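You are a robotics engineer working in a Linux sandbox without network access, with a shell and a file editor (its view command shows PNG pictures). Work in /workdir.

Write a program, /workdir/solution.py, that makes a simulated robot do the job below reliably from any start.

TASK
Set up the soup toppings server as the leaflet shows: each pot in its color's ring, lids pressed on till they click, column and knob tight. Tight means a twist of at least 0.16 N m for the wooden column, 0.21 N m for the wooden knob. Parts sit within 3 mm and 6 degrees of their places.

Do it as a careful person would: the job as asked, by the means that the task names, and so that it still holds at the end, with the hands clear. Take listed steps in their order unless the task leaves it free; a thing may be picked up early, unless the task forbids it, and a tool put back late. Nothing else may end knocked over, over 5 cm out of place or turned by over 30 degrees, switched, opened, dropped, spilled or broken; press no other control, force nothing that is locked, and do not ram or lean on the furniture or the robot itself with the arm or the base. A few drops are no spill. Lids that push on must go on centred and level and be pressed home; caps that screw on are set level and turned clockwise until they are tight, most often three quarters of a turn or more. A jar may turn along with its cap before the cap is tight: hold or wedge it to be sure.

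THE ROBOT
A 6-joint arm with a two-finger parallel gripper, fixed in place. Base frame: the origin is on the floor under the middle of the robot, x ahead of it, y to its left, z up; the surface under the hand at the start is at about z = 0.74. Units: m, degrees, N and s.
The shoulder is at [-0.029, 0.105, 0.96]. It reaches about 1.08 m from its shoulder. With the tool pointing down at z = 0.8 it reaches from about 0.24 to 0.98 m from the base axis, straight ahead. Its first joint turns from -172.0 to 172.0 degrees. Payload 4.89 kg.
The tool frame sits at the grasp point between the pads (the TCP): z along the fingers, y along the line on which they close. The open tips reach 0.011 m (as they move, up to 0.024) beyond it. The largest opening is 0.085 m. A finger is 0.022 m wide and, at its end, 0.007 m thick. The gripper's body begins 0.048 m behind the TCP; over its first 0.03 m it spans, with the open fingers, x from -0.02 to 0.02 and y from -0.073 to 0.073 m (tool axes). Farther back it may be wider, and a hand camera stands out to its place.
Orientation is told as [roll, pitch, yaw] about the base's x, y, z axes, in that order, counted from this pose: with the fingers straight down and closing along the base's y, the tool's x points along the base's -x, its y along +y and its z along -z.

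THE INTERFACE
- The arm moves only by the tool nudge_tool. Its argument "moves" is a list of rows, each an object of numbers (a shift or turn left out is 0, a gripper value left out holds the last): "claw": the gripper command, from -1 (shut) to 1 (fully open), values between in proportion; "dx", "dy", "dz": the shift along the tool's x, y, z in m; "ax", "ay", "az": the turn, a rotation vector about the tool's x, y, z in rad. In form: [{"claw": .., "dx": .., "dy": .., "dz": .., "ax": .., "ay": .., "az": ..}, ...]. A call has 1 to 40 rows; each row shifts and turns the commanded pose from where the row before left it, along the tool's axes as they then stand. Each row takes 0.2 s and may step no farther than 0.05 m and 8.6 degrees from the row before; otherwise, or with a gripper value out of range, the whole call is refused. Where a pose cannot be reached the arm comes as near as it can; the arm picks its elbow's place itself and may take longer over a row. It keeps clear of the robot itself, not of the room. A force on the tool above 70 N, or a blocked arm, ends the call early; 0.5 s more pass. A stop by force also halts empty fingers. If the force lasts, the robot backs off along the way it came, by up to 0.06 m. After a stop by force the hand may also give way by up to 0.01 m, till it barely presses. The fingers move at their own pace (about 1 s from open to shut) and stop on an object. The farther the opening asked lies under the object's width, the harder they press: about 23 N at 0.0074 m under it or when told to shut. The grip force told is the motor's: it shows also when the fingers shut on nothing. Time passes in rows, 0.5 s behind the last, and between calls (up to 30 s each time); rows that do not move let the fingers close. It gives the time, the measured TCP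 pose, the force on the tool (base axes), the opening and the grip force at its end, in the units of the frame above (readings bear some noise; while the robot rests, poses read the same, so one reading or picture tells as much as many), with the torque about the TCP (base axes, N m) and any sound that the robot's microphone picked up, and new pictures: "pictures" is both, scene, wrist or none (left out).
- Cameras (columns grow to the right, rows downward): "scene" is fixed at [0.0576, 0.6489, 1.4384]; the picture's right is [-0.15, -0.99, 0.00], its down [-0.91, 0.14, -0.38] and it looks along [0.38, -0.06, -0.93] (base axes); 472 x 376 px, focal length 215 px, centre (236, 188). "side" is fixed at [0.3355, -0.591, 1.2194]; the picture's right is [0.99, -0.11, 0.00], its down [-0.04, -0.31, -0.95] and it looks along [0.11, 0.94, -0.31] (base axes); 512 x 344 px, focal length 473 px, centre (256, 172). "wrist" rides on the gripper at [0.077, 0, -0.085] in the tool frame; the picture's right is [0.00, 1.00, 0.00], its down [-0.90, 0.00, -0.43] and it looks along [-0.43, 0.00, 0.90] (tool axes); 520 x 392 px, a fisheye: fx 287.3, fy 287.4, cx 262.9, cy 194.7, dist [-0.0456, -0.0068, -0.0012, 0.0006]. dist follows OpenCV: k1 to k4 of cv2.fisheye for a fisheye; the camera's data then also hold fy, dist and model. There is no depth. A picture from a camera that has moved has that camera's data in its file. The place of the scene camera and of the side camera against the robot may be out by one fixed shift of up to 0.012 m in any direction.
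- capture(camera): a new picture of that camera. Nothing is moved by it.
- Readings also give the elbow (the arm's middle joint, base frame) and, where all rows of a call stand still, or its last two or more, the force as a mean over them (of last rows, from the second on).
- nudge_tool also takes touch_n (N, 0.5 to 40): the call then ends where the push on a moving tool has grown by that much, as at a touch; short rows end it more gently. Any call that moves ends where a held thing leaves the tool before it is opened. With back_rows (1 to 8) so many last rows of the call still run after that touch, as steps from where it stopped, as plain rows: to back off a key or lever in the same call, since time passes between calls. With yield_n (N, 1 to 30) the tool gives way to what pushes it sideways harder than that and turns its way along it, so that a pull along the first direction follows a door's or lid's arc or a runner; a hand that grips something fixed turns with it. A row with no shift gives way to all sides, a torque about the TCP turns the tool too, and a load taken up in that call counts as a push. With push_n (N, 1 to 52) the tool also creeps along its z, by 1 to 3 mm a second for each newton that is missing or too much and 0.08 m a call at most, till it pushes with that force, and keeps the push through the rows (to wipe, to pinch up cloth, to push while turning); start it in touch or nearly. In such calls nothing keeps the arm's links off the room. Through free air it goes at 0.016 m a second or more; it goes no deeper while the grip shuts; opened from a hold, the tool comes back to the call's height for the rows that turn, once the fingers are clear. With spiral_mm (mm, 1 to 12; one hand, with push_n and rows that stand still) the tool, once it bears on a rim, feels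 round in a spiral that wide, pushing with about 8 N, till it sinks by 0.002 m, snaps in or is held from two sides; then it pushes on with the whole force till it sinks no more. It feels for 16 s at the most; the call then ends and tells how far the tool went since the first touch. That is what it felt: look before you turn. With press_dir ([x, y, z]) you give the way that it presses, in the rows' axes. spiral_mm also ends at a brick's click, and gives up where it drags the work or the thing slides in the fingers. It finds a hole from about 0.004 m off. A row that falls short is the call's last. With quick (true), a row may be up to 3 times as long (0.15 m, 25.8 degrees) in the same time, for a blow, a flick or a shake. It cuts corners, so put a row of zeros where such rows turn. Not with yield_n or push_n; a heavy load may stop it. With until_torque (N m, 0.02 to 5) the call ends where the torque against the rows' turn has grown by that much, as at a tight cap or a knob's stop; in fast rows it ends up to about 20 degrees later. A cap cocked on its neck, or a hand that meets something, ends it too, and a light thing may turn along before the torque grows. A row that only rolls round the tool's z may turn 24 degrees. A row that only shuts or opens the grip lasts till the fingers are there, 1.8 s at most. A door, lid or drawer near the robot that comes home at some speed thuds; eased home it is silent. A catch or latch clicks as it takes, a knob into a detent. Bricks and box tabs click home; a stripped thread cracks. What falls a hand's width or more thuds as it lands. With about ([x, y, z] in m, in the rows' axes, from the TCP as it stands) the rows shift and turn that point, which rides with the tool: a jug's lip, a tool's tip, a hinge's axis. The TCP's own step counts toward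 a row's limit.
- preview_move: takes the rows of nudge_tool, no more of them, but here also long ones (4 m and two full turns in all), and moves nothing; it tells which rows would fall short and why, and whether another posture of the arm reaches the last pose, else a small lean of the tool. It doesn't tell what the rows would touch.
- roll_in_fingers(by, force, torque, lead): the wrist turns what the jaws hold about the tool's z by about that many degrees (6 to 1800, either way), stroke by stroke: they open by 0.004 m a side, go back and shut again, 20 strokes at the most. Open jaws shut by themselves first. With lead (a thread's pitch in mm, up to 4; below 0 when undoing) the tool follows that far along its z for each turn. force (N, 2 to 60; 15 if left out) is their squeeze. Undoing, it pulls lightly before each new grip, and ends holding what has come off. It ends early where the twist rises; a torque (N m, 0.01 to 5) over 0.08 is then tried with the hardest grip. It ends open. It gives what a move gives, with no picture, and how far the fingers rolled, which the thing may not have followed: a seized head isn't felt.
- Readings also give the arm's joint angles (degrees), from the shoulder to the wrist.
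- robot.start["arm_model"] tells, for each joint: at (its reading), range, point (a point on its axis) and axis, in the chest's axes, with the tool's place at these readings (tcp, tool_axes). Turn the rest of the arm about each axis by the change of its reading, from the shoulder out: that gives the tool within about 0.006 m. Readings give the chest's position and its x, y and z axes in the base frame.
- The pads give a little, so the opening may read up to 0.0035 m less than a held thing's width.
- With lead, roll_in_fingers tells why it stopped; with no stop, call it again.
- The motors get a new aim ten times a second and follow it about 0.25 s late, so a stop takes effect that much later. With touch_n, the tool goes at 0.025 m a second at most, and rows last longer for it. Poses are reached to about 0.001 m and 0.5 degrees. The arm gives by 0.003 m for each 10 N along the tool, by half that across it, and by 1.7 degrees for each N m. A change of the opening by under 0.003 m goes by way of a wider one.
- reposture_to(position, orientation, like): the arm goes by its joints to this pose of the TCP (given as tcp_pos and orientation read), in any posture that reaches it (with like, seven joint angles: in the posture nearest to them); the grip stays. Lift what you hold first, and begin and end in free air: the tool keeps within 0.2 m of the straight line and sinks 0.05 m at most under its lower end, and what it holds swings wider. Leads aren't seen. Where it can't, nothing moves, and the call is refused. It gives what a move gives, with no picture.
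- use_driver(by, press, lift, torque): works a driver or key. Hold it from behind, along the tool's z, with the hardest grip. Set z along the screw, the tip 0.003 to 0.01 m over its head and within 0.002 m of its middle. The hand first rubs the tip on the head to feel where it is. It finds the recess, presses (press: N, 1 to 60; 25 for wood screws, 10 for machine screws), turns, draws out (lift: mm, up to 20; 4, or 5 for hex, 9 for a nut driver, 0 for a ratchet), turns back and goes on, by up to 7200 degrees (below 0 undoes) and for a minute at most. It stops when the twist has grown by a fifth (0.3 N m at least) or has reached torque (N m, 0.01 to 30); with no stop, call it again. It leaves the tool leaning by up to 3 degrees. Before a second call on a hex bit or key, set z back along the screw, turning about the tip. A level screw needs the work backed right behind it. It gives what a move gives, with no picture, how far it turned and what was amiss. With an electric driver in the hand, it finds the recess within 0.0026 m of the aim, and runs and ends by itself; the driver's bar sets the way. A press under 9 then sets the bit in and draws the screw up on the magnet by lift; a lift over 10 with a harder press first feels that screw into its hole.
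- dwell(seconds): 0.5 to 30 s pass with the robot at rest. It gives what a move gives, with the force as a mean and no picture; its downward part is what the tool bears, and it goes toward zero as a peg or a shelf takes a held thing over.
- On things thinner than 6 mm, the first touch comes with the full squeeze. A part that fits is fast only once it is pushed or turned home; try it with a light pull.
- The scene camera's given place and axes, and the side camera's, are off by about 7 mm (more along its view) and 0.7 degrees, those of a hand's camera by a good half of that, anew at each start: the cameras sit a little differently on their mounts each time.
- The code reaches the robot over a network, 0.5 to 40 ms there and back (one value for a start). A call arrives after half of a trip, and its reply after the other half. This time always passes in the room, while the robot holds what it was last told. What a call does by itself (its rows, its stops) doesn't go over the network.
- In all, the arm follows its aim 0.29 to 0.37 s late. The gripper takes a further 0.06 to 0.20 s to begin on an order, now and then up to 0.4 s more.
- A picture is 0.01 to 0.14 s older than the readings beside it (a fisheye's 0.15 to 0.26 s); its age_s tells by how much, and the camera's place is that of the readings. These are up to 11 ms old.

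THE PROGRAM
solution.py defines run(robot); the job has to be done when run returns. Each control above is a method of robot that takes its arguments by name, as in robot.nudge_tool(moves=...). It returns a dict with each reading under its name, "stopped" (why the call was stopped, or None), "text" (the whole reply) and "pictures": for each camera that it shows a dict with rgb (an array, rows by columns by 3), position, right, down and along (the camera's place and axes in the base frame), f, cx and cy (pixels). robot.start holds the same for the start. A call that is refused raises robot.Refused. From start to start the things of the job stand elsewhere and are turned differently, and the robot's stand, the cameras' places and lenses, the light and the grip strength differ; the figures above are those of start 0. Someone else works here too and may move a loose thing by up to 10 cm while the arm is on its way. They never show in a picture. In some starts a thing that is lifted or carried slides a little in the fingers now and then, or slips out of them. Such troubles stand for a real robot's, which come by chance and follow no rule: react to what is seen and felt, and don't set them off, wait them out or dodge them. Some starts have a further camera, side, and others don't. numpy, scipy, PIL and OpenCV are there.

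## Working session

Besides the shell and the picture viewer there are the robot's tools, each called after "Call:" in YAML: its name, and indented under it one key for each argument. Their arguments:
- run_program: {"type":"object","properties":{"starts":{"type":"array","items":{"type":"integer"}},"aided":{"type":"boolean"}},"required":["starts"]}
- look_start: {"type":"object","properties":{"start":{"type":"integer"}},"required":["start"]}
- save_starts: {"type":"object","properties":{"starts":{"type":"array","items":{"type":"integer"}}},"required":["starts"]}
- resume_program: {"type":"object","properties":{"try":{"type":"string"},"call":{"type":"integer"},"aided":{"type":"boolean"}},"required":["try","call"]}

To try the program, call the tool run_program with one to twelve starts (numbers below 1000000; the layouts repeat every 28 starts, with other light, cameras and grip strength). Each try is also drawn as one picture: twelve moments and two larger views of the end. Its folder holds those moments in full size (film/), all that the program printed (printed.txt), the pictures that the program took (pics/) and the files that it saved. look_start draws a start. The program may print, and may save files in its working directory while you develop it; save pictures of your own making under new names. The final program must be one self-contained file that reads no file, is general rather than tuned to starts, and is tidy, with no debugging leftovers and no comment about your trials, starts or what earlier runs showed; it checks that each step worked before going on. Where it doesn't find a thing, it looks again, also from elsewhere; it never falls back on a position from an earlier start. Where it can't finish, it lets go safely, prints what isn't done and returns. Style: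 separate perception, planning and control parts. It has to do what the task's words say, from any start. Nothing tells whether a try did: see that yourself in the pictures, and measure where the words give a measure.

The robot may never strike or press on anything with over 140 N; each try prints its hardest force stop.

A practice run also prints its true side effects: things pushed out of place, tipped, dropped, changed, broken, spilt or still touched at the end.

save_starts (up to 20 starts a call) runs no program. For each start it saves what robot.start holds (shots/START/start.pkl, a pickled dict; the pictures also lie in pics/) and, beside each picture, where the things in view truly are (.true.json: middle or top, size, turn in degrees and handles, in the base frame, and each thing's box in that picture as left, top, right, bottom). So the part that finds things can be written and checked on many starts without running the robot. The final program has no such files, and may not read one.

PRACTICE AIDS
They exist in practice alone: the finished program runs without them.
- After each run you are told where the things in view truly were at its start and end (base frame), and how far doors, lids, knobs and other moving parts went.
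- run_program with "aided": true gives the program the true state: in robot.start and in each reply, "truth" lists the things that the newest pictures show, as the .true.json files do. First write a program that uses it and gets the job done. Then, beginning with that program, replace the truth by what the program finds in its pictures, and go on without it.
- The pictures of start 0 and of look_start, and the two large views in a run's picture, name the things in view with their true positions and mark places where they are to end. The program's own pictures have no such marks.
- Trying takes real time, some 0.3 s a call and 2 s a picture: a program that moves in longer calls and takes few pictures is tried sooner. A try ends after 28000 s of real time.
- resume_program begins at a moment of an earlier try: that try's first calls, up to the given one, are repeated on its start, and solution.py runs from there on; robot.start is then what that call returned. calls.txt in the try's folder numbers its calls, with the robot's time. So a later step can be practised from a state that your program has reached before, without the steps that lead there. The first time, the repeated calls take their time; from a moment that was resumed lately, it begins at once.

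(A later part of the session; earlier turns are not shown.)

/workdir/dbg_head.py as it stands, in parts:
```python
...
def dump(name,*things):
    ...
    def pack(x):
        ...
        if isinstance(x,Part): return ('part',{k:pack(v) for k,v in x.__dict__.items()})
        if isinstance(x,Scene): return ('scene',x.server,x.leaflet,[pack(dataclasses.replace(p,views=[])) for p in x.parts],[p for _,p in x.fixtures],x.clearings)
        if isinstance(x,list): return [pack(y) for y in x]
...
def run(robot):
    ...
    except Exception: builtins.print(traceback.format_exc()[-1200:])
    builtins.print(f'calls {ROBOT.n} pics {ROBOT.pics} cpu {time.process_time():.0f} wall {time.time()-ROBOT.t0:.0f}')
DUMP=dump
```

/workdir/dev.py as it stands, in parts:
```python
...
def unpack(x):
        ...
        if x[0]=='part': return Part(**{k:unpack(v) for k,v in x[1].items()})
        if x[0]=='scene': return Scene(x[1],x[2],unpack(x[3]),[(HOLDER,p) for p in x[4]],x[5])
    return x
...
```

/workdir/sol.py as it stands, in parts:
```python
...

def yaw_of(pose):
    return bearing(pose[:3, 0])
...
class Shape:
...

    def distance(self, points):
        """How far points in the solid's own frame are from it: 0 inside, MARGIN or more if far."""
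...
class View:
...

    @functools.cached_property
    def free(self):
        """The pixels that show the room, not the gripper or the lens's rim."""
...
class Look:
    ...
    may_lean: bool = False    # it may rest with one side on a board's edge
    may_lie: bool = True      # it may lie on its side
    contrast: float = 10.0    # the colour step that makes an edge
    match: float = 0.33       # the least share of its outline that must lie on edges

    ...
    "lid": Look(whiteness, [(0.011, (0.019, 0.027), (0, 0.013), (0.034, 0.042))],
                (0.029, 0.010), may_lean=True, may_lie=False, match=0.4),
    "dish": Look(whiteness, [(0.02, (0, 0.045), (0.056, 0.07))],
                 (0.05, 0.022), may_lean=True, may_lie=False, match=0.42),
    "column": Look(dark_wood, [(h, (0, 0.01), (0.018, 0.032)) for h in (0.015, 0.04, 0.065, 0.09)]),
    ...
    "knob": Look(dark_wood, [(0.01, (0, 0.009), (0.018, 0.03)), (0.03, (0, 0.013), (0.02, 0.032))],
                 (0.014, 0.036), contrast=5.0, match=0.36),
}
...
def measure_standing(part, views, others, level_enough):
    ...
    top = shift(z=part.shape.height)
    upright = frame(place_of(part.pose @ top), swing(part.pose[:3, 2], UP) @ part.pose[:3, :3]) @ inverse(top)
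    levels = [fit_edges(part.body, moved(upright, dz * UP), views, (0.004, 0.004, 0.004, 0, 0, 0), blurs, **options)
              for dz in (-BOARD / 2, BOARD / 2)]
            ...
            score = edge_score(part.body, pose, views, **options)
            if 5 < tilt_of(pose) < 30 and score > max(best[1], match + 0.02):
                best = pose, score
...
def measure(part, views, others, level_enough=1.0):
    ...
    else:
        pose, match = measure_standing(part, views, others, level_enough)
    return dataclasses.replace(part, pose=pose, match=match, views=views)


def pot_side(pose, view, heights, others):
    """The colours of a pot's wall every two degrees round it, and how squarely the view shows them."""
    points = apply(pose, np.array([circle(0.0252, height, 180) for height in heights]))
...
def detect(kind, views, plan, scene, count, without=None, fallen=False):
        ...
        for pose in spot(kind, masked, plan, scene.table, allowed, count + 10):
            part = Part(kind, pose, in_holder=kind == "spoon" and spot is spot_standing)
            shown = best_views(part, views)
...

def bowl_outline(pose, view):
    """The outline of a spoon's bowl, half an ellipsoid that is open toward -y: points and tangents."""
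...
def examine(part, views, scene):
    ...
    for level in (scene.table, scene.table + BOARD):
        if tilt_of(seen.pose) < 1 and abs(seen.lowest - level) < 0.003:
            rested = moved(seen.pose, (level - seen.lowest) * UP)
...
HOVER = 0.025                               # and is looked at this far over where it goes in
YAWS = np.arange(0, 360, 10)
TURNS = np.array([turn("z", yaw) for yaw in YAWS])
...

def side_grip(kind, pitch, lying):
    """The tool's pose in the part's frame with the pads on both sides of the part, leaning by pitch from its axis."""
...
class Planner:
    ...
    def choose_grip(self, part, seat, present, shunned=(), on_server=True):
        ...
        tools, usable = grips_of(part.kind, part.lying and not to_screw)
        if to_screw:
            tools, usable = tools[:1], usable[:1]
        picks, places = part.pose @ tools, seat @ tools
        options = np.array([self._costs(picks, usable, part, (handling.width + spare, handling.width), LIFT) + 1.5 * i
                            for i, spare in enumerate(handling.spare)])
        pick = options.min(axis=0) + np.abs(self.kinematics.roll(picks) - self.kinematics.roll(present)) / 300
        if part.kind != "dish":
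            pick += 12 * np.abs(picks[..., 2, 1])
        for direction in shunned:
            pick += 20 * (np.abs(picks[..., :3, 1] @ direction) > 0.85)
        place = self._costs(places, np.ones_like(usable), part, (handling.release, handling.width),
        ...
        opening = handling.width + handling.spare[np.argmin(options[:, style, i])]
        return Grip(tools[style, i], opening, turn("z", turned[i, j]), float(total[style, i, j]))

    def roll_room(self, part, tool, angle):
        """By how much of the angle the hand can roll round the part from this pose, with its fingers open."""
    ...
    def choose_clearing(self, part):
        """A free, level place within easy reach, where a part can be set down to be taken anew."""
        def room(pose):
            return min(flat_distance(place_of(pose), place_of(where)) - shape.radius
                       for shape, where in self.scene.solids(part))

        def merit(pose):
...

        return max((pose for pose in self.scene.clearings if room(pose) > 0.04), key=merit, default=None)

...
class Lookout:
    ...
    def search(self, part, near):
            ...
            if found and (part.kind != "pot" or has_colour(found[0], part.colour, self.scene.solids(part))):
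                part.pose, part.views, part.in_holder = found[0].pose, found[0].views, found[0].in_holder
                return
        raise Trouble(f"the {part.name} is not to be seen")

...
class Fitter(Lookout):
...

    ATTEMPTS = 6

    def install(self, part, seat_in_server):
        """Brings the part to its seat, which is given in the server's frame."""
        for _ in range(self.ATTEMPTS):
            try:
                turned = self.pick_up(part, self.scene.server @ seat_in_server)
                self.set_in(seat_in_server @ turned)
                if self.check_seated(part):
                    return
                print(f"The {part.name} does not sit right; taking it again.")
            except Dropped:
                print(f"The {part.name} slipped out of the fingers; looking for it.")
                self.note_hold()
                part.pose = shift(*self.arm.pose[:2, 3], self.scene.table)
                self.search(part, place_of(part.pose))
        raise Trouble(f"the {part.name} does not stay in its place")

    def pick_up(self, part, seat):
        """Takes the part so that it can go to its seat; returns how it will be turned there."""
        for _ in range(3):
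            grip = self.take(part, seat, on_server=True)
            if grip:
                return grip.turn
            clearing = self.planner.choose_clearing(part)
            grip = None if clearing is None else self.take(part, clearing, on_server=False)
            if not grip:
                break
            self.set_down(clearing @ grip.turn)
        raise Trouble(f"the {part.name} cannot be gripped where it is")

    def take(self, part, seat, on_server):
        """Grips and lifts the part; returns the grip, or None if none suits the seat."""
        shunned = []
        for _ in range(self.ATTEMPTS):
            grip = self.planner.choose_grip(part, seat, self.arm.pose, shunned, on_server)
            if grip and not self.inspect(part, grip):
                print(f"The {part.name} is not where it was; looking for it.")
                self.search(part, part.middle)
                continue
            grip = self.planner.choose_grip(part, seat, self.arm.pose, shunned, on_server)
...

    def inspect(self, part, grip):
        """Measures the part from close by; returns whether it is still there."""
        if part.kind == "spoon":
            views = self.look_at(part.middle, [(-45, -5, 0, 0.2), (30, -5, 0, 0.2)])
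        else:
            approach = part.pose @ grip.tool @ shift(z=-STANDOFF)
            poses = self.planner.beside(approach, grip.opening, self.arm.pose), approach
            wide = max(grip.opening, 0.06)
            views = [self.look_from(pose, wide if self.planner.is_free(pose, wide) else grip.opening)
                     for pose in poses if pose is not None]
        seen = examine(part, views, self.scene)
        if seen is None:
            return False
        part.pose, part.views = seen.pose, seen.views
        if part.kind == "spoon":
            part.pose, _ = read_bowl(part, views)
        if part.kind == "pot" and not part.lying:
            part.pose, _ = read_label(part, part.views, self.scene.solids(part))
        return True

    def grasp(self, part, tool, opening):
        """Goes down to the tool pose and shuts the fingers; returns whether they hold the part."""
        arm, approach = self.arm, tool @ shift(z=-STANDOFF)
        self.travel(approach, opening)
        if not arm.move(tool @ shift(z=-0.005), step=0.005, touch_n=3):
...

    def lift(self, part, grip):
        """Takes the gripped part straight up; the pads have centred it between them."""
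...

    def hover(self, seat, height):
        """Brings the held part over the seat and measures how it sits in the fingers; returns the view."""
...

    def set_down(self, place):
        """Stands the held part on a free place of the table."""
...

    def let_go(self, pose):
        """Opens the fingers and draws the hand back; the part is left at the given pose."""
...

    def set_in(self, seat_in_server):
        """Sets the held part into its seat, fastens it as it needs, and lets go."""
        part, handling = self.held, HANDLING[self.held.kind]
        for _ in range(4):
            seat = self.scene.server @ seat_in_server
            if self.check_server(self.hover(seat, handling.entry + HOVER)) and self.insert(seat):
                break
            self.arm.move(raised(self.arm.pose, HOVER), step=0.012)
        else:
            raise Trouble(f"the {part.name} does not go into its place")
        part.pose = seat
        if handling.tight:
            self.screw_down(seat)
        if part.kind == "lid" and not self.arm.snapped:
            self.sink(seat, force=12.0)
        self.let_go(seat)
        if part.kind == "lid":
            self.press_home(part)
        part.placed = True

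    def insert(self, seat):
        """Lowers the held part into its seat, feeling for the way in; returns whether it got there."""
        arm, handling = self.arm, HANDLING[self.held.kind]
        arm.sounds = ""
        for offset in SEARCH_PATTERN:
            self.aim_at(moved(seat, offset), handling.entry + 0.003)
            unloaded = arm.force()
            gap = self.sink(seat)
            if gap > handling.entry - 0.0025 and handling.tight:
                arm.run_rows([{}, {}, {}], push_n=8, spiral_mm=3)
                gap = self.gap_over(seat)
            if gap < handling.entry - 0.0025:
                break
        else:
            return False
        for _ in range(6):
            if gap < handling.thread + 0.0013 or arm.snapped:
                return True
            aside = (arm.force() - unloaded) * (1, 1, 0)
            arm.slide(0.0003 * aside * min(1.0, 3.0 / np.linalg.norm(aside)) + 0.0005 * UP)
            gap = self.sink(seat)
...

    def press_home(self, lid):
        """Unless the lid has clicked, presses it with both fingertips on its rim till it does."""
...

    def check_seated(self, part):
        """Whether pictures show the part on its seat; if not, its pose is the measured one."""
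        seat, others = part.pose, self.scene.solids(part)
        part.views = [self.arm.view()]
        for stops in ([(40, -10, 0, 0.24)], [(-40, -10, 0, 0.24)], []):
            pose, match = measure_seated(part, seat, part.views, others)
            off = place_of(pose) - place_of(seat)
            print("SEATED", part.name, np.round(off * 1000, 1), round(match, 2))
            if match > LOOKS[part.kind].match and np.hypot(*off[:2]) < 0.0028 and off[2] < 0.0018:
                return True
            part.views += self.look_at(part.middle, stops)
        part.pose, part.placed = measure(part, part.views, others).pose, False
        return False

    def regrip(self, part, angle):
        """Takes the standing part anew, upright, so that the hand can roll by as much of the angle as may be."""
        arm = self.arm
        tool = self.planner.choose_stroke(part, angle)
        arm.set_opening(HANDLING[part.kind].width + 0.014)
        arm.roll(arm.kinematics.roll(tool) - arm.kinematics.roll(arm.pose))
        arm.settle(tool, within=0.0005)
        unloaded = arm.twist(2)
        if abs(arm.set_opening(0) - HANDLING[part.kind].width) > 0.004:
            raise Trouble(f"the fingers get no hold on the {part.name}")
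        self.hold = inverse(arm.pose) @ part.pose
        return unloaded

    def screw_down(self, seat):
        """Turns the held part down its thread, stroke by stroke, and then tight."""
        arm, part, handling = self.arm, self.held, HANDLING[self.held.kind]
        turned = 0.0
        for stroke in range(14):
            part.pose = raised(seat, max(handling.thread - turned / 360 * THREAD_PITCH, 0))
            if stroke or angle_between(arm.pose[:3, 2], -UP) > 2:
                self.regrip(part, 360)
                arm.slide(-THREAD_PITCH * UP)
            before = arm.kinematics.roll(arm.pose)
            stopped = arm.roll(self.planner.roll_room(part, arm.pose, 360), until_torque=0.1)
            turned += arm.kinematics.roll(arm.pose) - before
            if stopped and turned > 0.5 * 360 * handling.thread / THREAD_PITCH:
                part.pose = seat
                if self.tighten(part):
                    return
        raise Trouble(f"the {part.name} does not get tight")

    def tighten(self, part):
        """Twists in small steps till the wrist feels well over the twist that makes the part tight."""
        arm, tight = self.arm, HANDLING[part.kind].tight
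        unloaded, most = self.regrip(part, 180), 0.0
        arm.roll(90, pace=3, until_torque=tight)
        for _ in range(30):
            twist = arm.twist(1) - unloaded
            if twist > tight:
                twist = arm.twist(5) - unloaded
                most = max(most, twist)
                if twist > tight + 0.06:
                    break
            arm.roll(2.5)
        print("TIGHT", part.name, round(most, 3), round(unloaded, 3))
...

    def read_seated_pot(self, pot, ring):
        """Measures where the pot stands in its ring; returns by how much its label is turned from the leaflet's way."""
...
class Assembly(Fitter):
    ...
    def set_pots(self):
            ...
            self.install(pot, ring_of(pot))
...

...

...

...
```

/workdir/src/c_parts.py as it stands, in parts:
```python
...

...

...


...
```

View /workdir/v/f1.png

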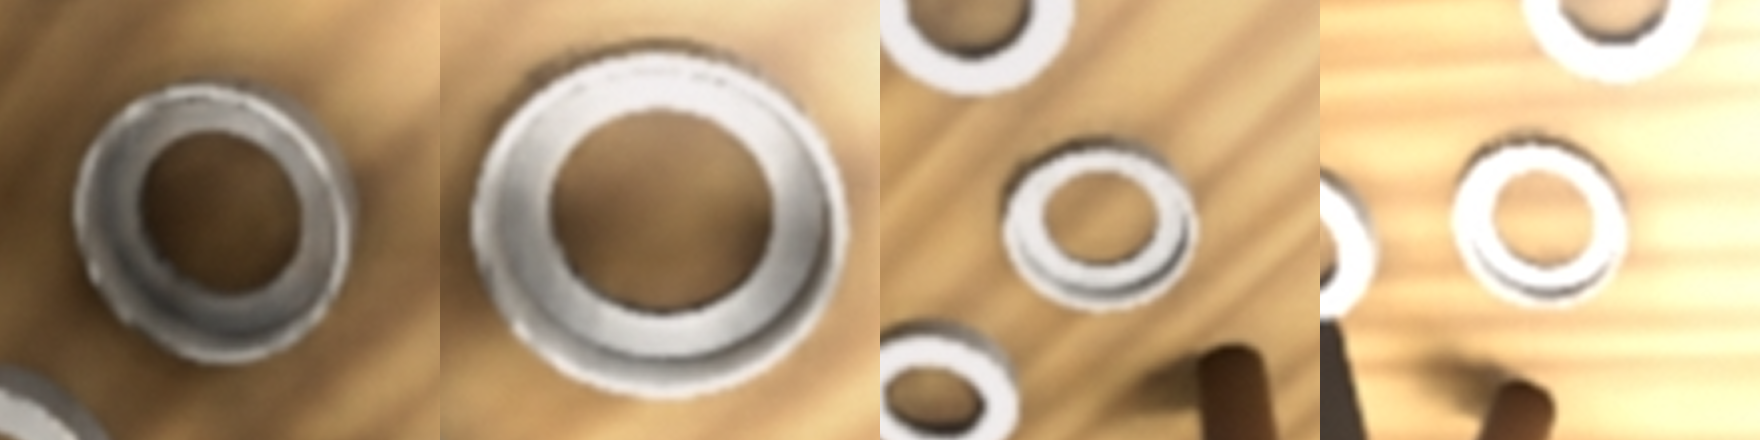

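```bash
cd /workdir; cp -r src src_bak17; python3 - <<'E'
from ed import *
# ---- geometry
sub('b_','''def yaw_of(pose):''','''def lean_of(pose):
    """How far the pose's z is from the vertical, either way up."""
    return abs(wrap(tilt_of(pose), 180))


def yaw_of(pose):''')
sub('b_','''    def distance(self, points):''','''    @property
    def overturned(self):
        """The solid's pose when it is turned upside down in its own place."""
        return shift(z=self.height + self.foot) @ turn("x", 180)

    def distance(self, points):''')
# ---- parts
sub('c_','''        return tilt_of(self.pose) > 45
''','''        return lean_of(self.pose) > 45

    @property
    def upside_down(self):
        return tilt_of(self.pose) > 135
''')
sub('c_','''    placed: bool = False

''','''    placed: bool = False
    strayed: bool = False    # it has been found elsewhere, and may be either way up

''')
sub('c_','''    fixtures: list = dataclasses.field(default_factory=list)
    clearings: list = dataclasses.field(default_factory=list)
''','''    holders: list = dataclasses.field(default_factory=list)      # where spoons have been taken from
    clearings: list = dataclasses.field(default_factory=list)    # where broad parts have stood level
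''')
sub('c_','return found + self.fixtures','return found + [(HOLDER, pose) for pose in self.holders]')
# ---- finding
sub('e_','''    may_lie: bool = True      # it may lie on its side
''','''    may_lie: bool = True      # it may lie on its side
    may_flip: bool = False    # its outline tells when it is upside down
''')
sub('e_','(0.029, 0.010), may_lean=True, may_lie=False, match=0.4)','(0.029, 0.010), may_lean=True, may_lie=False, may_flip=True, match=0.4)')
sub('e_','(0.05, 0.022), may_lean=True, may_lie=False, match=0.42)','(0.05, 0.022), may_lean=True, may_lie=False, may_flip=True, match=0.42)')
sub('e_','(0.014, 0.036), contrast=5.0, match=0.36)','(0.014, 0.036), may_flip=True, contrast=5.0, match=0.36)')
sub('e_','''    upright = frame(place_of(part.pose @ top), swing(part.pose[:3, 2], UP) @ part.pose[:3, :3]) @ inverse(top)
''','''    straighten = swing(part.pose[:3, 2], -UP if part.upside_down else UP)
    upright = frame(place_of(part.pose @ top), straighten @ part.pose[:3, :3]) @ inverse(top)
''')
sub('e_','if 5 < tilt_of(pose) < 30 and','if 5 < lean_of(pose) < 30 and')
sub('e_','''        pose, match = measure_standing(part, views, others, level_enough)
    return''','''        pose, match = measure_standing(part, views, others, level_enough)
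        if part.strayed and LOOKS[part.kind].may_flip:
            flipped = dataclasses.replace(part, pose=part.pose @ part.shape.overturned)
            fits = (pose, match), measure_standing(flipped, views, others, level_enough)
            pose, match = max(fits, key=lambda fit: fit[1] + 0.02 * fit[0][2, 2])
    return''')
sub('e_','part = Part(kind, pose, in_holder=kind == "spoon" and spot is spot_standing)','part = Part(kind, pose, in_holder=kind == "spoon" and spot is spot_standing, strayed=without is not None)')
sub('e_','if tilt_of(seen.pose) < 1 and abs','if lean_of(seen.pose) < 1 and abs')
E
sed -i 's/x.fixtures\]/[(0,p) for p in x.holders]]/; s/\[p for _,p in \[(0,p) for p in x.holders\]\]/x.holders/' dbg_head.py; grep -n "holders" dbg_head.py | cut -c1-220; sed -i 's/\[(HOLDER,p) for p in x\[4\]\]/x[4]/' dev.py
./build.sh; cat > t_f2.py <<'E'
from dev import *
import sys
def both(part,views,scene):
    others=scene.solids(part)
    a=measure_standing(part,views,others,1.0); fl=dataclasses.replace(part,pose=part.pose@part.shape.overturned)
    b=measure_standing(fl,views,others,1.0)
    return f'{a[1]:.2f}/{b[1]:.2f}(t{tilt_of(b[0]):.0f})'
part,views,scene=load('runs/017_start17/d0269_examine.pkl')
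scene.parts=[p for p in scene.parts if flat_distance(p.middle,part.middle)>.01]
print('flipped',both(part,views,scene))
vs,sc,wo=load('runs/017_start17/d0265_detect_lid.pkl')
print('flipped far',both(part,vs,scene))
cnt={}
for f in sorted(glob.glob('runs/017_start*/d*_examine.pkl'))[::3]:
    raw=pickle.load(open(f,'rb')); k=raw[0][1]['kind']
    if k not in('lid','knob','dish') or len(cnt.get(k,[]))>14: continue
    part,views,scene=unpack(raw); scene.parts=[p for p in scene.parts if flat_distance(p.middle,part.middle)>.01]
    cnt.setdefault(k,[]).append(both(part,views,scene))
for k in cnt: print(k,*cnt[k])
E
time python3 t_f2.py
```

```text
31:        if isinstance(x,Scene): return ('scene',x.server,x.leaflet,[pack(dataclasses.replace(p,views=[])) for p in x.parts],x.holders,x.clearings)
flipped 0.49/0.70(t180)
flipped far 0.55/0.77(t180)
lid 0.76/0.58(t180) 0.82/0.65(t175) 0.73/0.56(t180) 0.74/0.53(t180) 0.68/0.48(t180) 0.49/0.50(t171) 0.72/0.61(t175) 0.77/0.60(t180) 0.81/0.60(t180) 0.72/0.55(t174) 0.81/0.61(t180) 0.74/0.60(t180) 0.76/0.57(t180) 0.75/0.61(t173) 0.79/0.59(t180)
knob 0.81/0.43(t180)
real	0m33.967s
user	0m33.967s
sys	0m0.181s
```

```bash
cd /workdir; python3 - <<'E'
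from ed import *
between('h_','def side_grip','@functools.cache\ndef hand_spheres','''def side_grip(kind, pitch, tips, lying=False):
    """The tool's pose in the part's frame with the pads on both sides of the part, leaning by pitch from its axis."""
    width = HANDLING[kind].width
    # Leaning pads meet a part near their lower corner, save that they must stay clear of a spoon's bowl.
    off_middle = 0.0
    if lying:
        off_middle = min(width / 2 - 0.0115, 0.003)
    elif kind != "spoon":
        off_middle, tips = 0.007 * min(abs(pitch) / 15, 1), tips + 0.004 * abs(np.sin(np.radians(pitch)))
    return tool_pose(tips * UP, 0, pitch) @ shift(np.sign(pitch) * off_middle, 0, -fingertip_reach(width))


@functools.cache
def grips_of(kind, lying=False):
    """All the tool poses in the part's frame that hold it, by style and yaw, and which of them may be used."""
    handling = HANDLING[kind]
    if kind == "dish":
        wall = shift(0, -0.038, handling.tips) @ POINTING_DOWN @ turn("x", -38)
        styles = [wall @ turn("z", flip) @ shift(z=-fingertip_reach(handling.width)) for flip in (0, 180)]
        return TURNS @ np.array(styles)[:, None], np.ones((2, len(YAWS)), bool)
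    pitches = LYING_PITCHES if lying else STANDING_PITCHES
    usable = (np.abs(pitches)[:, None] > 30) | (YAWS % 180 == 0) | (kind != "spoon")
    return TURNS @ np.array([side_grip(kind, pitch, handling.tips, lying) for pitch in pitches])[:, None], usable


@functools.cache
def overturning_grips(kind):
    """Tool poses, by style and yaw, that take an upside-down part from low at its side (in the part's frame),
    and that stand it on its edge past its tipping point (in the frame of the place where it is to come down)."""
    shape, takes, leaves = SHAPES[kind], [], []
    tips = max(shape.height - HANDLING[kind].tips - 0.012, 0.0015)
    for pitch in (60, 66, 72):
        take, leave = shape.overturned @ side_grip(kind, pitch, tips), tool_pose((0, 0, 0), 0, pitch - OVERTURN)
        hull = apply(leave @ inverse(take), shape.hull)
        takes.append(take)
        leaves.append(moved(leave, (shape.radius, 0, 0) - hull[np.argmin(hull[:, 2])]))
    return TURNS @ np.array(takes)[:, None], TURNS @ np.array(leaves)[:, None]


''')
sub('h_','''YAWS = np.arange''','''OVERTURN = 110                              # a part that is upside down is turned by this much, and tips on by itself
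STANDING_PITCHES = np.array([0, 8, -8, 16, -16, 24, -24, 32, -32, 40, -40, 50, -50])
LYING_PITCHES = np.array([40, -40, 48, -48, 56, -56])
YAWS = np.arange''')
sub('h_','''        if to_screw:
            tools, usable = tools[:1], usable[:1]
        picks, places = part.pose @ tools, seat @ tools
''','''        if to_screw:
            tools, usable = tools[:1], usable[:1]
        leaves = tools
        if part.upside_down:
            if on_server or part.kind == "dish":
                return None
            tools, leaves = overturning_grips(part.kind)
            usable = np.ones(tools.shape[:2], bool)
        picks, places = part.pose @ tools, seat @ leaves
''')
sub('h_','''        return Grip(tools[style, i], opening, turn("z", turned[i, j]), float(total[style, i, j]))''',
'''        return Grip(tools[style, i], opening, leaves[style, j] @ inverse(tools[style, i]), float(total[style, i, j]))''')
sub('h_','''        """A free, level place within easy reach, where a part can be set down to be taken anew."""
        def room(pose):
            return min(flat_distance(place_of(pose), place_of(where)) - shape.radius
                       for shape, where in self.scene.solids(part))
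''','''        """A free, level place within easy reach where a part can be set down; for a spoon, an empty holder."""
        def room(pose):
            return min(flat_distance(place_of(pose), place_of(where)) - shape.radius
                       for shape, where in self.scene.solids(part) if where is not pose)
''')
sub('h_','''        return max((pose for pose in self.scene.clearings if room(pose) > 0.04), key=merit, default=None)''',
'''        places = self.scene.holders if part.kind == "spoon" else self.scene.clearings
        return max((pose for pose in places if room(pose) > part.shape.radius + 0.004), key=merit, default=None)''')
sub('k_','''                part.pose, part.views, part.in_holder = found[0].pose, found[0].views, found[0].in_holder
''','''                part.pose, part.views, part.in_holder = found[0].pose, found[0].views, found[0].in_holder
                part.strayed = True
''')

between('m_','    ATTEMPTS = 6','    def inspect','''    ATTEMPTS = 6

    def install(self, part, seat_in_server):
        """Brings the part to its seat, which is given in the server's frame."""
        for _ in range(self.ATTEMPTS):
            try:
                turned = self.pick_up(part, self.scene.server @ seat_in_server)
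                if not self.set_in(seat_in_server @ turned):
                    print(f"The {part.name} does not go in; taking it anew.")
                    self.put_aside()
                elif (part.kind == "lid" and self.arm.snapped) or self.check_seated(part):
                    return
                else:
                    print(f"The {part.name} does not sit right; taking it again.")
            except Dropped:
                print(f"The {part.name} slipped out of the fingers; looking for it.")
                self.find_dropped(part, self.scene.server @ seat_in_server)
        raise Trouble(f"the {part.name} does not stay in its place")

    def find_dropped(self, part, seat):
        """Finds the part that has left the fingers; from right over its seat it may have come down there."""
        last = place_of(self.arm.pose @ self.hold)
        self.note_hold()
        if flat_distance(last, place_of(seat)) < 0.01:
            part.pose = raised(seat, HANDLING[part.kind].thread)
            self.arm.set_opening(HANDLING[part.kind].release)
            self.withdraw()
            if self.check_seated(part) or part.match > LOOKS[part.kind].match:
                part.placed = False
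                return
        part.pose = shift(*last[:2], self.scene.table)
        self.search(part, last)

    def pick_up(self, part, seat):
        """Takes the part so that it can go to its seat; returns how it will be turned there.

        Where no grip does that, the part is first set down elsewhere, upright, and taken anew.
        """
        for _ in range(5):
            grip = self.take(part, seat, on_server=True)
            if grip:
                return grip.turn
            clearing = self.planner.choose_clearing(part)
            grip = None if clearing is None else self.take(part, clearing, on_server=False)
            if not grip:
                break
            self.set_down(clearing, grip.turn)
        raise Trouble(f"the {part.name} cannot be gripped where it is")

    def take(self, part, seat, on_server):
        """Grips and lifts the part; returns the grip, or None if none suits the seat."""
        shunned = []
        for _ in range(self.ATTEMPTS):
            grip = self.planner.choose_grip(part, seat, self.arm.pose, shunned, on_server)
            if grip and not self.inspect(part, grip):
                print(f"The {part.name} is not where it was; looking for it.")
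                self.search(part, part.middle)
                continue
            grip = self.planner.choose_grip(part, seat, self.arm.pose, shunned, on_server)
            if not grip:
                return None
            if self.grasp(part, part.pose @ grip.tool, grip.opening):
                self.note_taken(part, grip)
                if not self.is_on_thread(seat):
                    self.arm.move(raised(self.arm.pose, LIFT), step=0.012)
                return grip
            shunned.append(self.arm.pose[:3, 1])
        raise Trouble(f"the fingers get no hold on the {part.name}")

''')
between('m_','    def inspect','    def grasp','''    def inspect(self, part, grip):
        """Measures the part from close by; returns whether it is still there."""
        if part.kind == "spoon" and not (part.in_holder or part.lying):
            return self.check_spoon(part)
        if part.kind == "spoon" or angle_between((part.pose @ grip.tool)[:3, 2], -UP) > 55:
            views = self.look_at(part.middle, [(-45, -5, 0, 0.2), (30, -5, 0, 0.2)])
        else:
            approach = part.pose @ grip.tool @ shift(z=-STANDOFF)
            poses = self.planner.beside(approach, grip.opening, self.arm.pose), approach
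            wide = max(grip.opening, 0.06)
            views = [self.look_from(pose, wide if self.planner.is_free(pose, wide) else grip.opening)
                     for pose in poses if pose is not None]
        seen = examine(part, views, self.scene)
        if seen is None:
            return False
        part.pose, part.views = seen.pose, seen.views
        if part.kind == "spoon":
            pose, _ = read_bowl(part, views, play=0.0009)
            part.pose = frame(place_of(part.pose), pose[:3, :3])
        if part.kind == "pot" and not part.lying:
            part.pose, _ = read_label(part, part.views, self.scene.solids(part))
        return True

''')
between('m_','    def lift(','    def hover','''    def note_taken(self, part, grip):
        """Notes how the part sits in the fingers, which have centred it, and the place that it leaves free."""
        scene = self.scene
        off = apply(inverse(self.arm.pose), place_of(part.pose @ grip.tool))
        self.note_hold(part, moved(inverse(grip.tool), off * (1, 0, 1)))
        if part.in_holder:
            scene.holders.append(part.pose)
        elif part.shape.radius > 0.02 and lean_of(part.pose) < 1 and part.lowest < scene.table + BOARD + 0.002:
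            scene.clearings.append(shift(*part.pose[:2, 3], part.lowest))
        part.in_holder = part.placed = False
        part.views = []

    def is_on_thread(self, seat):
        """Whether the held part is one that screws on, and stands on its stud."""
        handling = HANDLING[self.held.kind]
        near = flat_distance(place_of(self.arm.pose @ self.hold), place_of(seat)) < 0.005
        return handling.tight > 0 and near and self.gap_over(seat) < handling.entry and seat[2, 3] > self.scene.table + 0.015

''')
between('m_','    def set_down','    def let_go','''    def set_down(self, clearing, turned):
        """Sets the held part down on a free place, turned as given; a spoon goes into a holder."""
        part, place = self.held, clearing @ turned
        self.hover(place, HANDLING[part.kind].entry + HOVER)
        if part.kind == "spoon":
            if not self.insert(place):
                raise Trouble("the spoon does not go into a holder")
            self.scene.holders = [pose for pose in self.scene.holders if pose is not clearing]
            part.in_holder = True
        else:
            self.aim_at(place, 0.005)
            self.sink(place)
        self.let_go(place)
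        if part.lying:
            part.pose = clearing
            self.search(part, place_of(clearing))

    def put_aside(self):
        """Sets the held part down on a free place."""
        clearing = self.planner.choose_clearing(self.held)
        turned = None if clearing is None else self.planner.choose_turn(self.held, self.hold, clearing)
        if turned is None:
            raise Trouble(f"there is no place to set the {self.held.name} down")
        self.set_down(clearing, turned)

''')
between('m_','    def set_in','    def press_home','''    def set_in(self, seat_in_server):
        """Sets the held part into its seat, fastens it as it needs, and lets go; returns whether it went in."""
        part, handling = self.held, HANDLING[self.held.kind]
        if not (self.is_on_thread(self.scene.server @ seat_in_server) or self.bring_in(seat_in_server)):
            return False
        seat = part.pose = self.scene.server @ seat_in_server
        if handling.tight:
            self.screw_down(seat)
        if part.kind == "lid" and not self.arm.snapped:
            self.sink(seat, force=12.0)
        self.let_go(seat)
        if part.kind == "lid":
            self.press_home(part)
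        part.placed = True
        return True

    def bring_in(self, seat_in_server):
        """Takes the held part to its seat, wherever the server now stands, and into it; returns whether it is in."""
        handling, misses = HANDLING[self.held.kind], 0
        for _ in range(5):
            seat = self.scene.server @ seat_in_server
            if not self.check_server(self.hover(seat, handling.entry + HOVER)):
                continue
            if self.insert(seat):
                return True
            self.arm.move(raised(self.arm.pose, HOVER), step=0.012)
            misses += 1
            if misses == 2:
                break
        return False

    def insert(self, seat):
        """Lowers the held part into its seat, feeling for the way in; returns whether it got there."""
        arm, handling = self.arm, HANDLING[self.held.kind]
        arm.sounds = ""
        for offset in SEARCH_PATTERN:
            self.aim_at(moved(seat, offset), handling.entry + 0.003)
            unloaded = arm.force()
            gap = self.sink(seat)
            if gap > handling.entry - 0.0025 and handling.tight:
                arm.run_rows([{}, {}, {}], push_n=8, spiral_mm=3)
                gap = self.gap_over(seat)
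                if gap > handling.entry - 0.0025 and self.thread_holds(unloaded):
                    return True
            if gap < handling.entry - 0.0025:
                break
        else:
            return False
        for _ in range(6):
            if gap < handling.thread + 0.0013 or arm.snapped:
                break
            aside = (arm.force() - unloaded) * (1, 1, 0)
            arm.slide(0.0003 * aside * min(1.0, 3.0 / np.linalg.norm(aside)) + 0.0005 * UP)
            gap = self.sink(seat)
        # A part that has slid in the fingers meets the bottom early; once well in, it drops home by itself.
        return self.held.kind != "spoon" or gap < handling.entry - 0.006

    def thread_holds(self, unloaded):
        """Whether the thread has taken the part that is pressed onto it; that is tried with a light pull."""
        self.arm.slide(0.005 * UP, step=0.001)
        if (self.arm.force() - unloaded)[2] > -4:
            return False
        self.arm.slide(-0.003 * UP, step=0.001)
        return True

''')
between('m_','    def check_seated','    def regrip','''    def check_seated(self, part):
        """Whether pictures show the part on its seat; if not, its pose is the measured one."""
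        if part.kind == "spoon":
            part.placed = self.check_spoon(part)
            return part.placed
        seat, others = part.pose, self.scene.solids(part)
        part.views = [self.arm.view()]
        for stops in ([(40, -10, 0, 0.24)], [(-40, -10, 0, 0.24)], []):
            pose, match = measure_seated(part, seat, part.views, others)
            off = place_of(pose) - place_of(seat)
            print("SEATED", part.name, np.round(off * 1000, 1), round(match, 2))
            if match > LOOKS[part.kind].match and np.hypot(*off[:2]) < 0.0028 and off[2] < 0.0018:
                return True
            part.views += self.look_at(part.middle, stops)
        seen = measure(part, part.views, others)
        part.pose, part.match, part.placed = seen.pose, seen.match, False
        return False

    def check_spoon(self, spoon):
        """Whether pictures show the spoon's bowl over its socket; if so, the spoon's pose is turned as they show it."""
        edgeways = wrap(yaw_of(spoon.pose) - self.bearing_of(spoon.middle), 180)
        for stops in ([(edgeways, 17), (edgeways, -8)], [(-45, -5), (30, -5)], [(-15, -15), (70, 5)]):
            views = self.look_at(apply(spoon.pose, BOWL_CENTRE), [(yaw, pitch, 0, 0.17) for yaw, pitch in stops])
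            pose, spoon.match = read_bowl(spoon, views, play=0.0027)
            print("BOWL", round(wrap(yaw_of(pose) - yaw_of(self.scene.server))), round(spoon.match, 2), np.round((place_of(pose) - place_of(spoon.pose)) * 1000, 1))
            if spoon.match > BOWL_MATCH:
                spoon.pose = frame(place_of(spoon.pose), pose[:3, :3])
                return True
        spoon.match = 0.0
        return False

''')
between('m_','    def screw_down','    def read_seated_pot','''    def screw_down(self, seat):
        """Turns the held part down its thread, stroke by stroke, and then tight."""
        arm, part, handling = self.arm, self.held, HANDLING[self.held.kind]
        turned, stops = 0.0, 0
        for stroke in range(14):
            part.pose = raised(seat, max(handling.thread - turned / 360 * THREAD_PITCH, 0))
            if stroke or angle_between(arm.pose[:3, 2], -UP) > 2:
                self.regrip(part, 360)
                arm.slide(-THREAD_PITCH * UP)
            before = arm.kinematics.roll(arm.pose)
            stops = stops + 1 if arm.roll(self.planner.roll_room(part, arm.pose, 360), until_torque=0.1) else 0
            turned += arm.kinematics.roll(arm.pose) - before
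            if stops > (0 if turned > 0.5 * 360 * handling.thread / THREAD_PITCH else 2):
                part.pose = seat
                if self.tighten(part):
                    return
        raise Trouble(f"the {part.name} does not get tight")

    def tighten(self, part):
        """Twists in small steps till the wrist feels well over the twist that makes the part tight."""
        arm, tight = self.arm, HANDLING[part.kind].tight
        unloaded, twists, most = self.regrip(part, 180), [0.0, 0.0], 0.0
        arm.roll(90, pace=3, until_torque=tight)
        while most < 1.6 * tight and len(twists) < 32:
            arm.roll(2.5)
            twists.append(arm.twist(1) - unloaded)
            most = max(most, np.mean(twists[-3:]))
        print("TIGHT", part.name, round(most, 3), round(unloaded, 3), np.round(twists[2:], 2))
        return most > tight + 0.05

''')
between('m_','    def read_seated_pot','\n\n# =====','''    def label_error(self, pot, ring):
        """Measures where the pot stands in its ring; returns by how much its label is turned from the leaflet's way."""
        seat, others = self.scene.server @ ring, self.scene.solids(pot)
        ahead = yaw_of(seat) + 90 - self.bearing_of(pot.middle)
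        for asides in ((-55, 55), (180,), (0,)):
            yaws = sorted((wrap(ahead + aside) for aside in asides), key=abs)
            pot.views += self.look_at(pot.middle, [(yaw, -15, 0, 0.2) for yaw in yaws])
            pose, _ = measure_seated(pot, seat, pot.views, others, rise=0.0)
            offset = place_of(pose) - place_of(seat)
            pot.pose = moved(seat, offset * min(0.7, RING_PLAY / (np.linalg.norm(offset) + 1e-9)))
            pose, margin = read_label(pot, pot.views, others)
            if margin > 3:
                break
        print("LABEL", pot.name, round(wrap(yaw_of(pose) - yaw_of(seat)), 1), round(margin, 1), len(pot.views), np.round(offset * 1000, 1))
        pot.views = []
        return wrap(yaw_of(pose) - yaw_of(seat)) if margin > 1 else 0.0

    def face_label_ahead(self, pot, ring):
        """Turns a pot in its ring till its label faces the way that the leaflet shows."""
        handling = HANDLING[pot.kind]
        for _ in range(4):
            error = self.label_error(pot, ring)
            if abs(error) < 3.5:
                return
            tool = self.planner.choose_stroke(pot, error)
            if self.grasp(pot, tool, handling.width + np.mean(handling.spare)):
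                self.arm.roll(self.planner.roll_room(pot, tool, error), pace=10)
                self.arm.set_opening(handling.release)
                self.withdraw()
            if not self.check_seated(pot):
                self.install(pot, ring)
''')
sub('m_','self.face_ahead(pot, ring_of(pot), self.read_seated_pot)','self.face_label_ahead(pot, ring_of(pot))')
sub('m_','''            self.install(spoon, socket)
            self.face_ahead(spoon, socket, self.read_seated_spoon)
''','''            for _ in range(3):
                self.install(spoon, socket)
                if abs(wrap(yaw_of(spoon.pose) - yaw_of(self.scene.server))) < 5:
                    break
''')
between('m_','        if self.held:\n            on_its_thread','        self.travel(self.high_pose(0.42','''        if self.held and self.is_on_thread(self.held.pose):
            self.let_go(self.held.pose)
        elif self.held:
            self.put_aside()
''')
sub('h_','''    def roll_room(''','''    def choose_turn(self, part, hold, place):
        """How the held part is best turned to be stood on the place; None if the hand cannot get there."""
        handling = HANDLING[part.kind]
        tools = (place @ TURNS @ inverse(hold))[None]
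        costs = self._costs(tools, np.ones((1, len(YAWS)), bool), part, (handling.release, handling.width), HOVER)[0]
        return TURNS[np.argmin(costs)] if np.isfinite(costs).any() else None

    def roll_room(''')
sub('e_','def bowl_outline','BOWL_MATCH = 0.38    # the least share of a bowl\'s outline that must lie on edges\n\n\ndef bowl_outline')
E
sed -i 's/self.face_ahead(pot,ring_of(pot),self.read_seated_pot)/self.face_label_ahead(pot,ring_of(pot))/' variant.py; ./dbg.sh; python3 -m pyflakes sol.py 2>/dev/null | head
```

```text
(no output)
```

```bash
cd /workdir; python3 - <<'E'
from ed import *
sub('m_',' and self.gap_over(seat) < handling.entry and seat[2, 3] > self.scene.table + 0.015',' and self.gap_over(seat) < handling.entry')
sub('m_','if not self.is_on_thread(seat):\n                    self.arm.move','if not (on_server and self.is_on_thread(seat)):\n                    self.arm.move')
sub('m_','''            shunned.append(self.arm.pose[:3, 1])
''','''            shunned.append(self.arm.pose[:3, 1])
            if len(shunned) == 3:
                self.search(part, part.middle)
                shunned = []
''')
between('m_','    def find_dropped','    def pick_up','''    def find_dropped(self, part, seat):
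        """Finds the part that has left the fingers; it may have come down on its seat, or back into its holder."""
        last, holders = place_of(self.arm.pose @ self.hold), self.scene.holders
        self.note_hold()
        self.arm.set_opening(HANDLING[part.kind].release)
        self.withdraw()
        if flat_distance(last, place_of(seat)) < 0.01:
            part.pose = raised(seat, HANDLING[part.kind].thread)
            if self.check_seated(part) or part.match > LOOKS[part.kind].match:
                part.placed = False
                return
        if part.kind == "spoon" and holders and flat_distance(last, place_of(holders[-1])) < 0.03:
            part.pose, part.in_holder = holders.pop(), True
        else:
            part.pose = shift(*last[:2], self.scene.table)
            self.search(part, last)

''')
sub('m_','''            pose, _ = read_bowl(part, views, play=0.0009)
            part.pose = frame(place_of(part.pose), pose[:3, :3])
''','''            pose, match = read_bowl(part, views, play=0.0009)
            print("INBOWL", round(match, 2))
            part.pose = frame(place_of(part.pose), pose[:3, :3])
            if part.in_holder and match < BOWL_MATCH and not self.check_spoon(part):
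                self.scene.holders.append(part.pose)
                part.in_holder = False
                return False
''')
sub('m_','''            grip = None if clearing is None else self.take(part, clearing, on_server=False)
''','''            grip = self.take(part, clearing, on_server=False)
''')
sub('m_','turned = None if clearing is None else self.planner','turned = self.planner')
sub('h_','''        return max((pose for pose in places if room(pose) > part.shape.radius + 0.004), key=merit, default=None)''',
'''        return max((pose for pose in places if room(pose) > part.shape.radius + 0.004), key=merit,
                   default=shift(*part.middle[:2], part.lowest))''')
between('m_','        if self.held and self.is_on_thread(self.held.pose)','        self.travel(self.high_pose(0.42','''        try:
            if self.held and not self.is_on_thread(self.held.pose):
                self.put_aside()
        except Trouble:
            self.arm.carrying = False
            self.sink(shift(z=self.scene.table))
        if self.held:
            self.let_go(self.arm.pose @ self.hold)
''')
E
cat > variant.py <<'E'

import os, resource
def flip(self,part):
    g=self.planner.choose_grip(part,self.scene.server,self.arm.pose,(),False); self.inspect(part,g)
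    part.pose=part.pose@part.shape.overturned
    clearing=self.planner.choose_clearing(part)
    grip=self.planner.choose_grip(part,clearing,self.arm.pose,(),False)
    print('FLIP',part.name,grip and grip.cost)
    if not grip: part.pose=part.pose@part.shape.overturned; return
    assert self.grasp(part,part.pose@grip.tool,grip.opening)
    self.note_taken(part,grip); self.arm.move(raised(self.arm.pose,LIFT),step=0.012)
    self.set_down(clearing,grip.turn)
    print('Flipped',part.name,np.round(part.middle,3),round(tilt_of(part.pose)))
DROPS=[]
_bring=Fitter.bring_in
def _bring_in(self,seat):
    if self.held.kind in DROPS:
        DROPS.remove(self.held.kind); a=self.arm
        d=unit((place_of(self.scene.server)-place_of(a.pose))*(1,1,0))
        a.move(raised(a.pose,0.03)); a.carrying=False
        a.move(moved(a.pose,0.02*d),moved(a.pose,0.15*d),step=0.035,rest=0,opening=HANDLING[self.held.kind].width+0.02)
        print('Dropped',self.held.name,np.round(place_of(a.pose),3))
        raise Dropped('test')
    return _bring(self,seat)
Fitter.bring_in=_bring_in
def _steps(self):
    here=np.round(self.arm.robot.start['tcp_pos'],3)
    v=VARIANT.get(STARTS[np.argmin(np.linalg.norm(HOMES-here,axis=1))],'C')
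    def ring_of(pot): return RING_PLACES[list(HUES).index(pot.colour)]
    def few_pots(n=2,fp=False,fl=False):
        for _ in range(n):
            pot=self.easiest('pot',ring_of)
            if fp: flip(self,pot)
            self.install(pot,ring_of(pot)); self.face_label_ahead(pot,ring_of(pot))
            seat=inverse(self.scene.server)@raised(pot.pose,LID_SEAT)
            lid=self.easiest('lid',lambda _:seat)
            if fl: flip(self,lid)
            self.install(lid,seat)
    all=_all_steps(self)
    if v=='b': DROPS.extend(['column','dish','knob'])
    if v=='c': DROPS.extend(['spoon','spoon'])
    if v=='a': DROPS.extend(['pot','lid'])
    return dict(A=[all[0],('few',few_pots)],B=[all[0]]+all[3:6],C=[all[0],all[6]],
      L=[all[0],('few',lambda:few_pots(2,fl=True))],P=[all[0],('few',lambda:few_pots(2,fp=True))],
      a=[all[0],('few',few_pots)],b=[all[0],('few',lambda:few_pots(1))]+all[3:6],c=[all[0],all[6]])[v]
_all_steps=Assembly.steps
Assembly.steps=_steps
E
sed -i "s/wall {time.time()-ROBOT.t0:.0f}')/wall {time.time()-ROBOT.t0:.0f} mem {__import__('resource').getrusage(0).ru_maxrss\/\/1024}')/" dbg_head.py; tail -3 dbg_head.py; ./var.sh "{1:'L',4:'P',7:'b',10:'c',12:'c',14:'b'}"
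```

```text
    except Exception: builtins.print(traceback.format_exc()[-1200:])
    builtins.print(f'calls {ROBOT.n} pics {ROBOT.pics} cpu {time.process_time():.0f} wall {time.time()-ROBOT.t0:.0f} mem {__import__('resource').getrusage(0).ru_maxrss//1024}')
DUMP=dump
```

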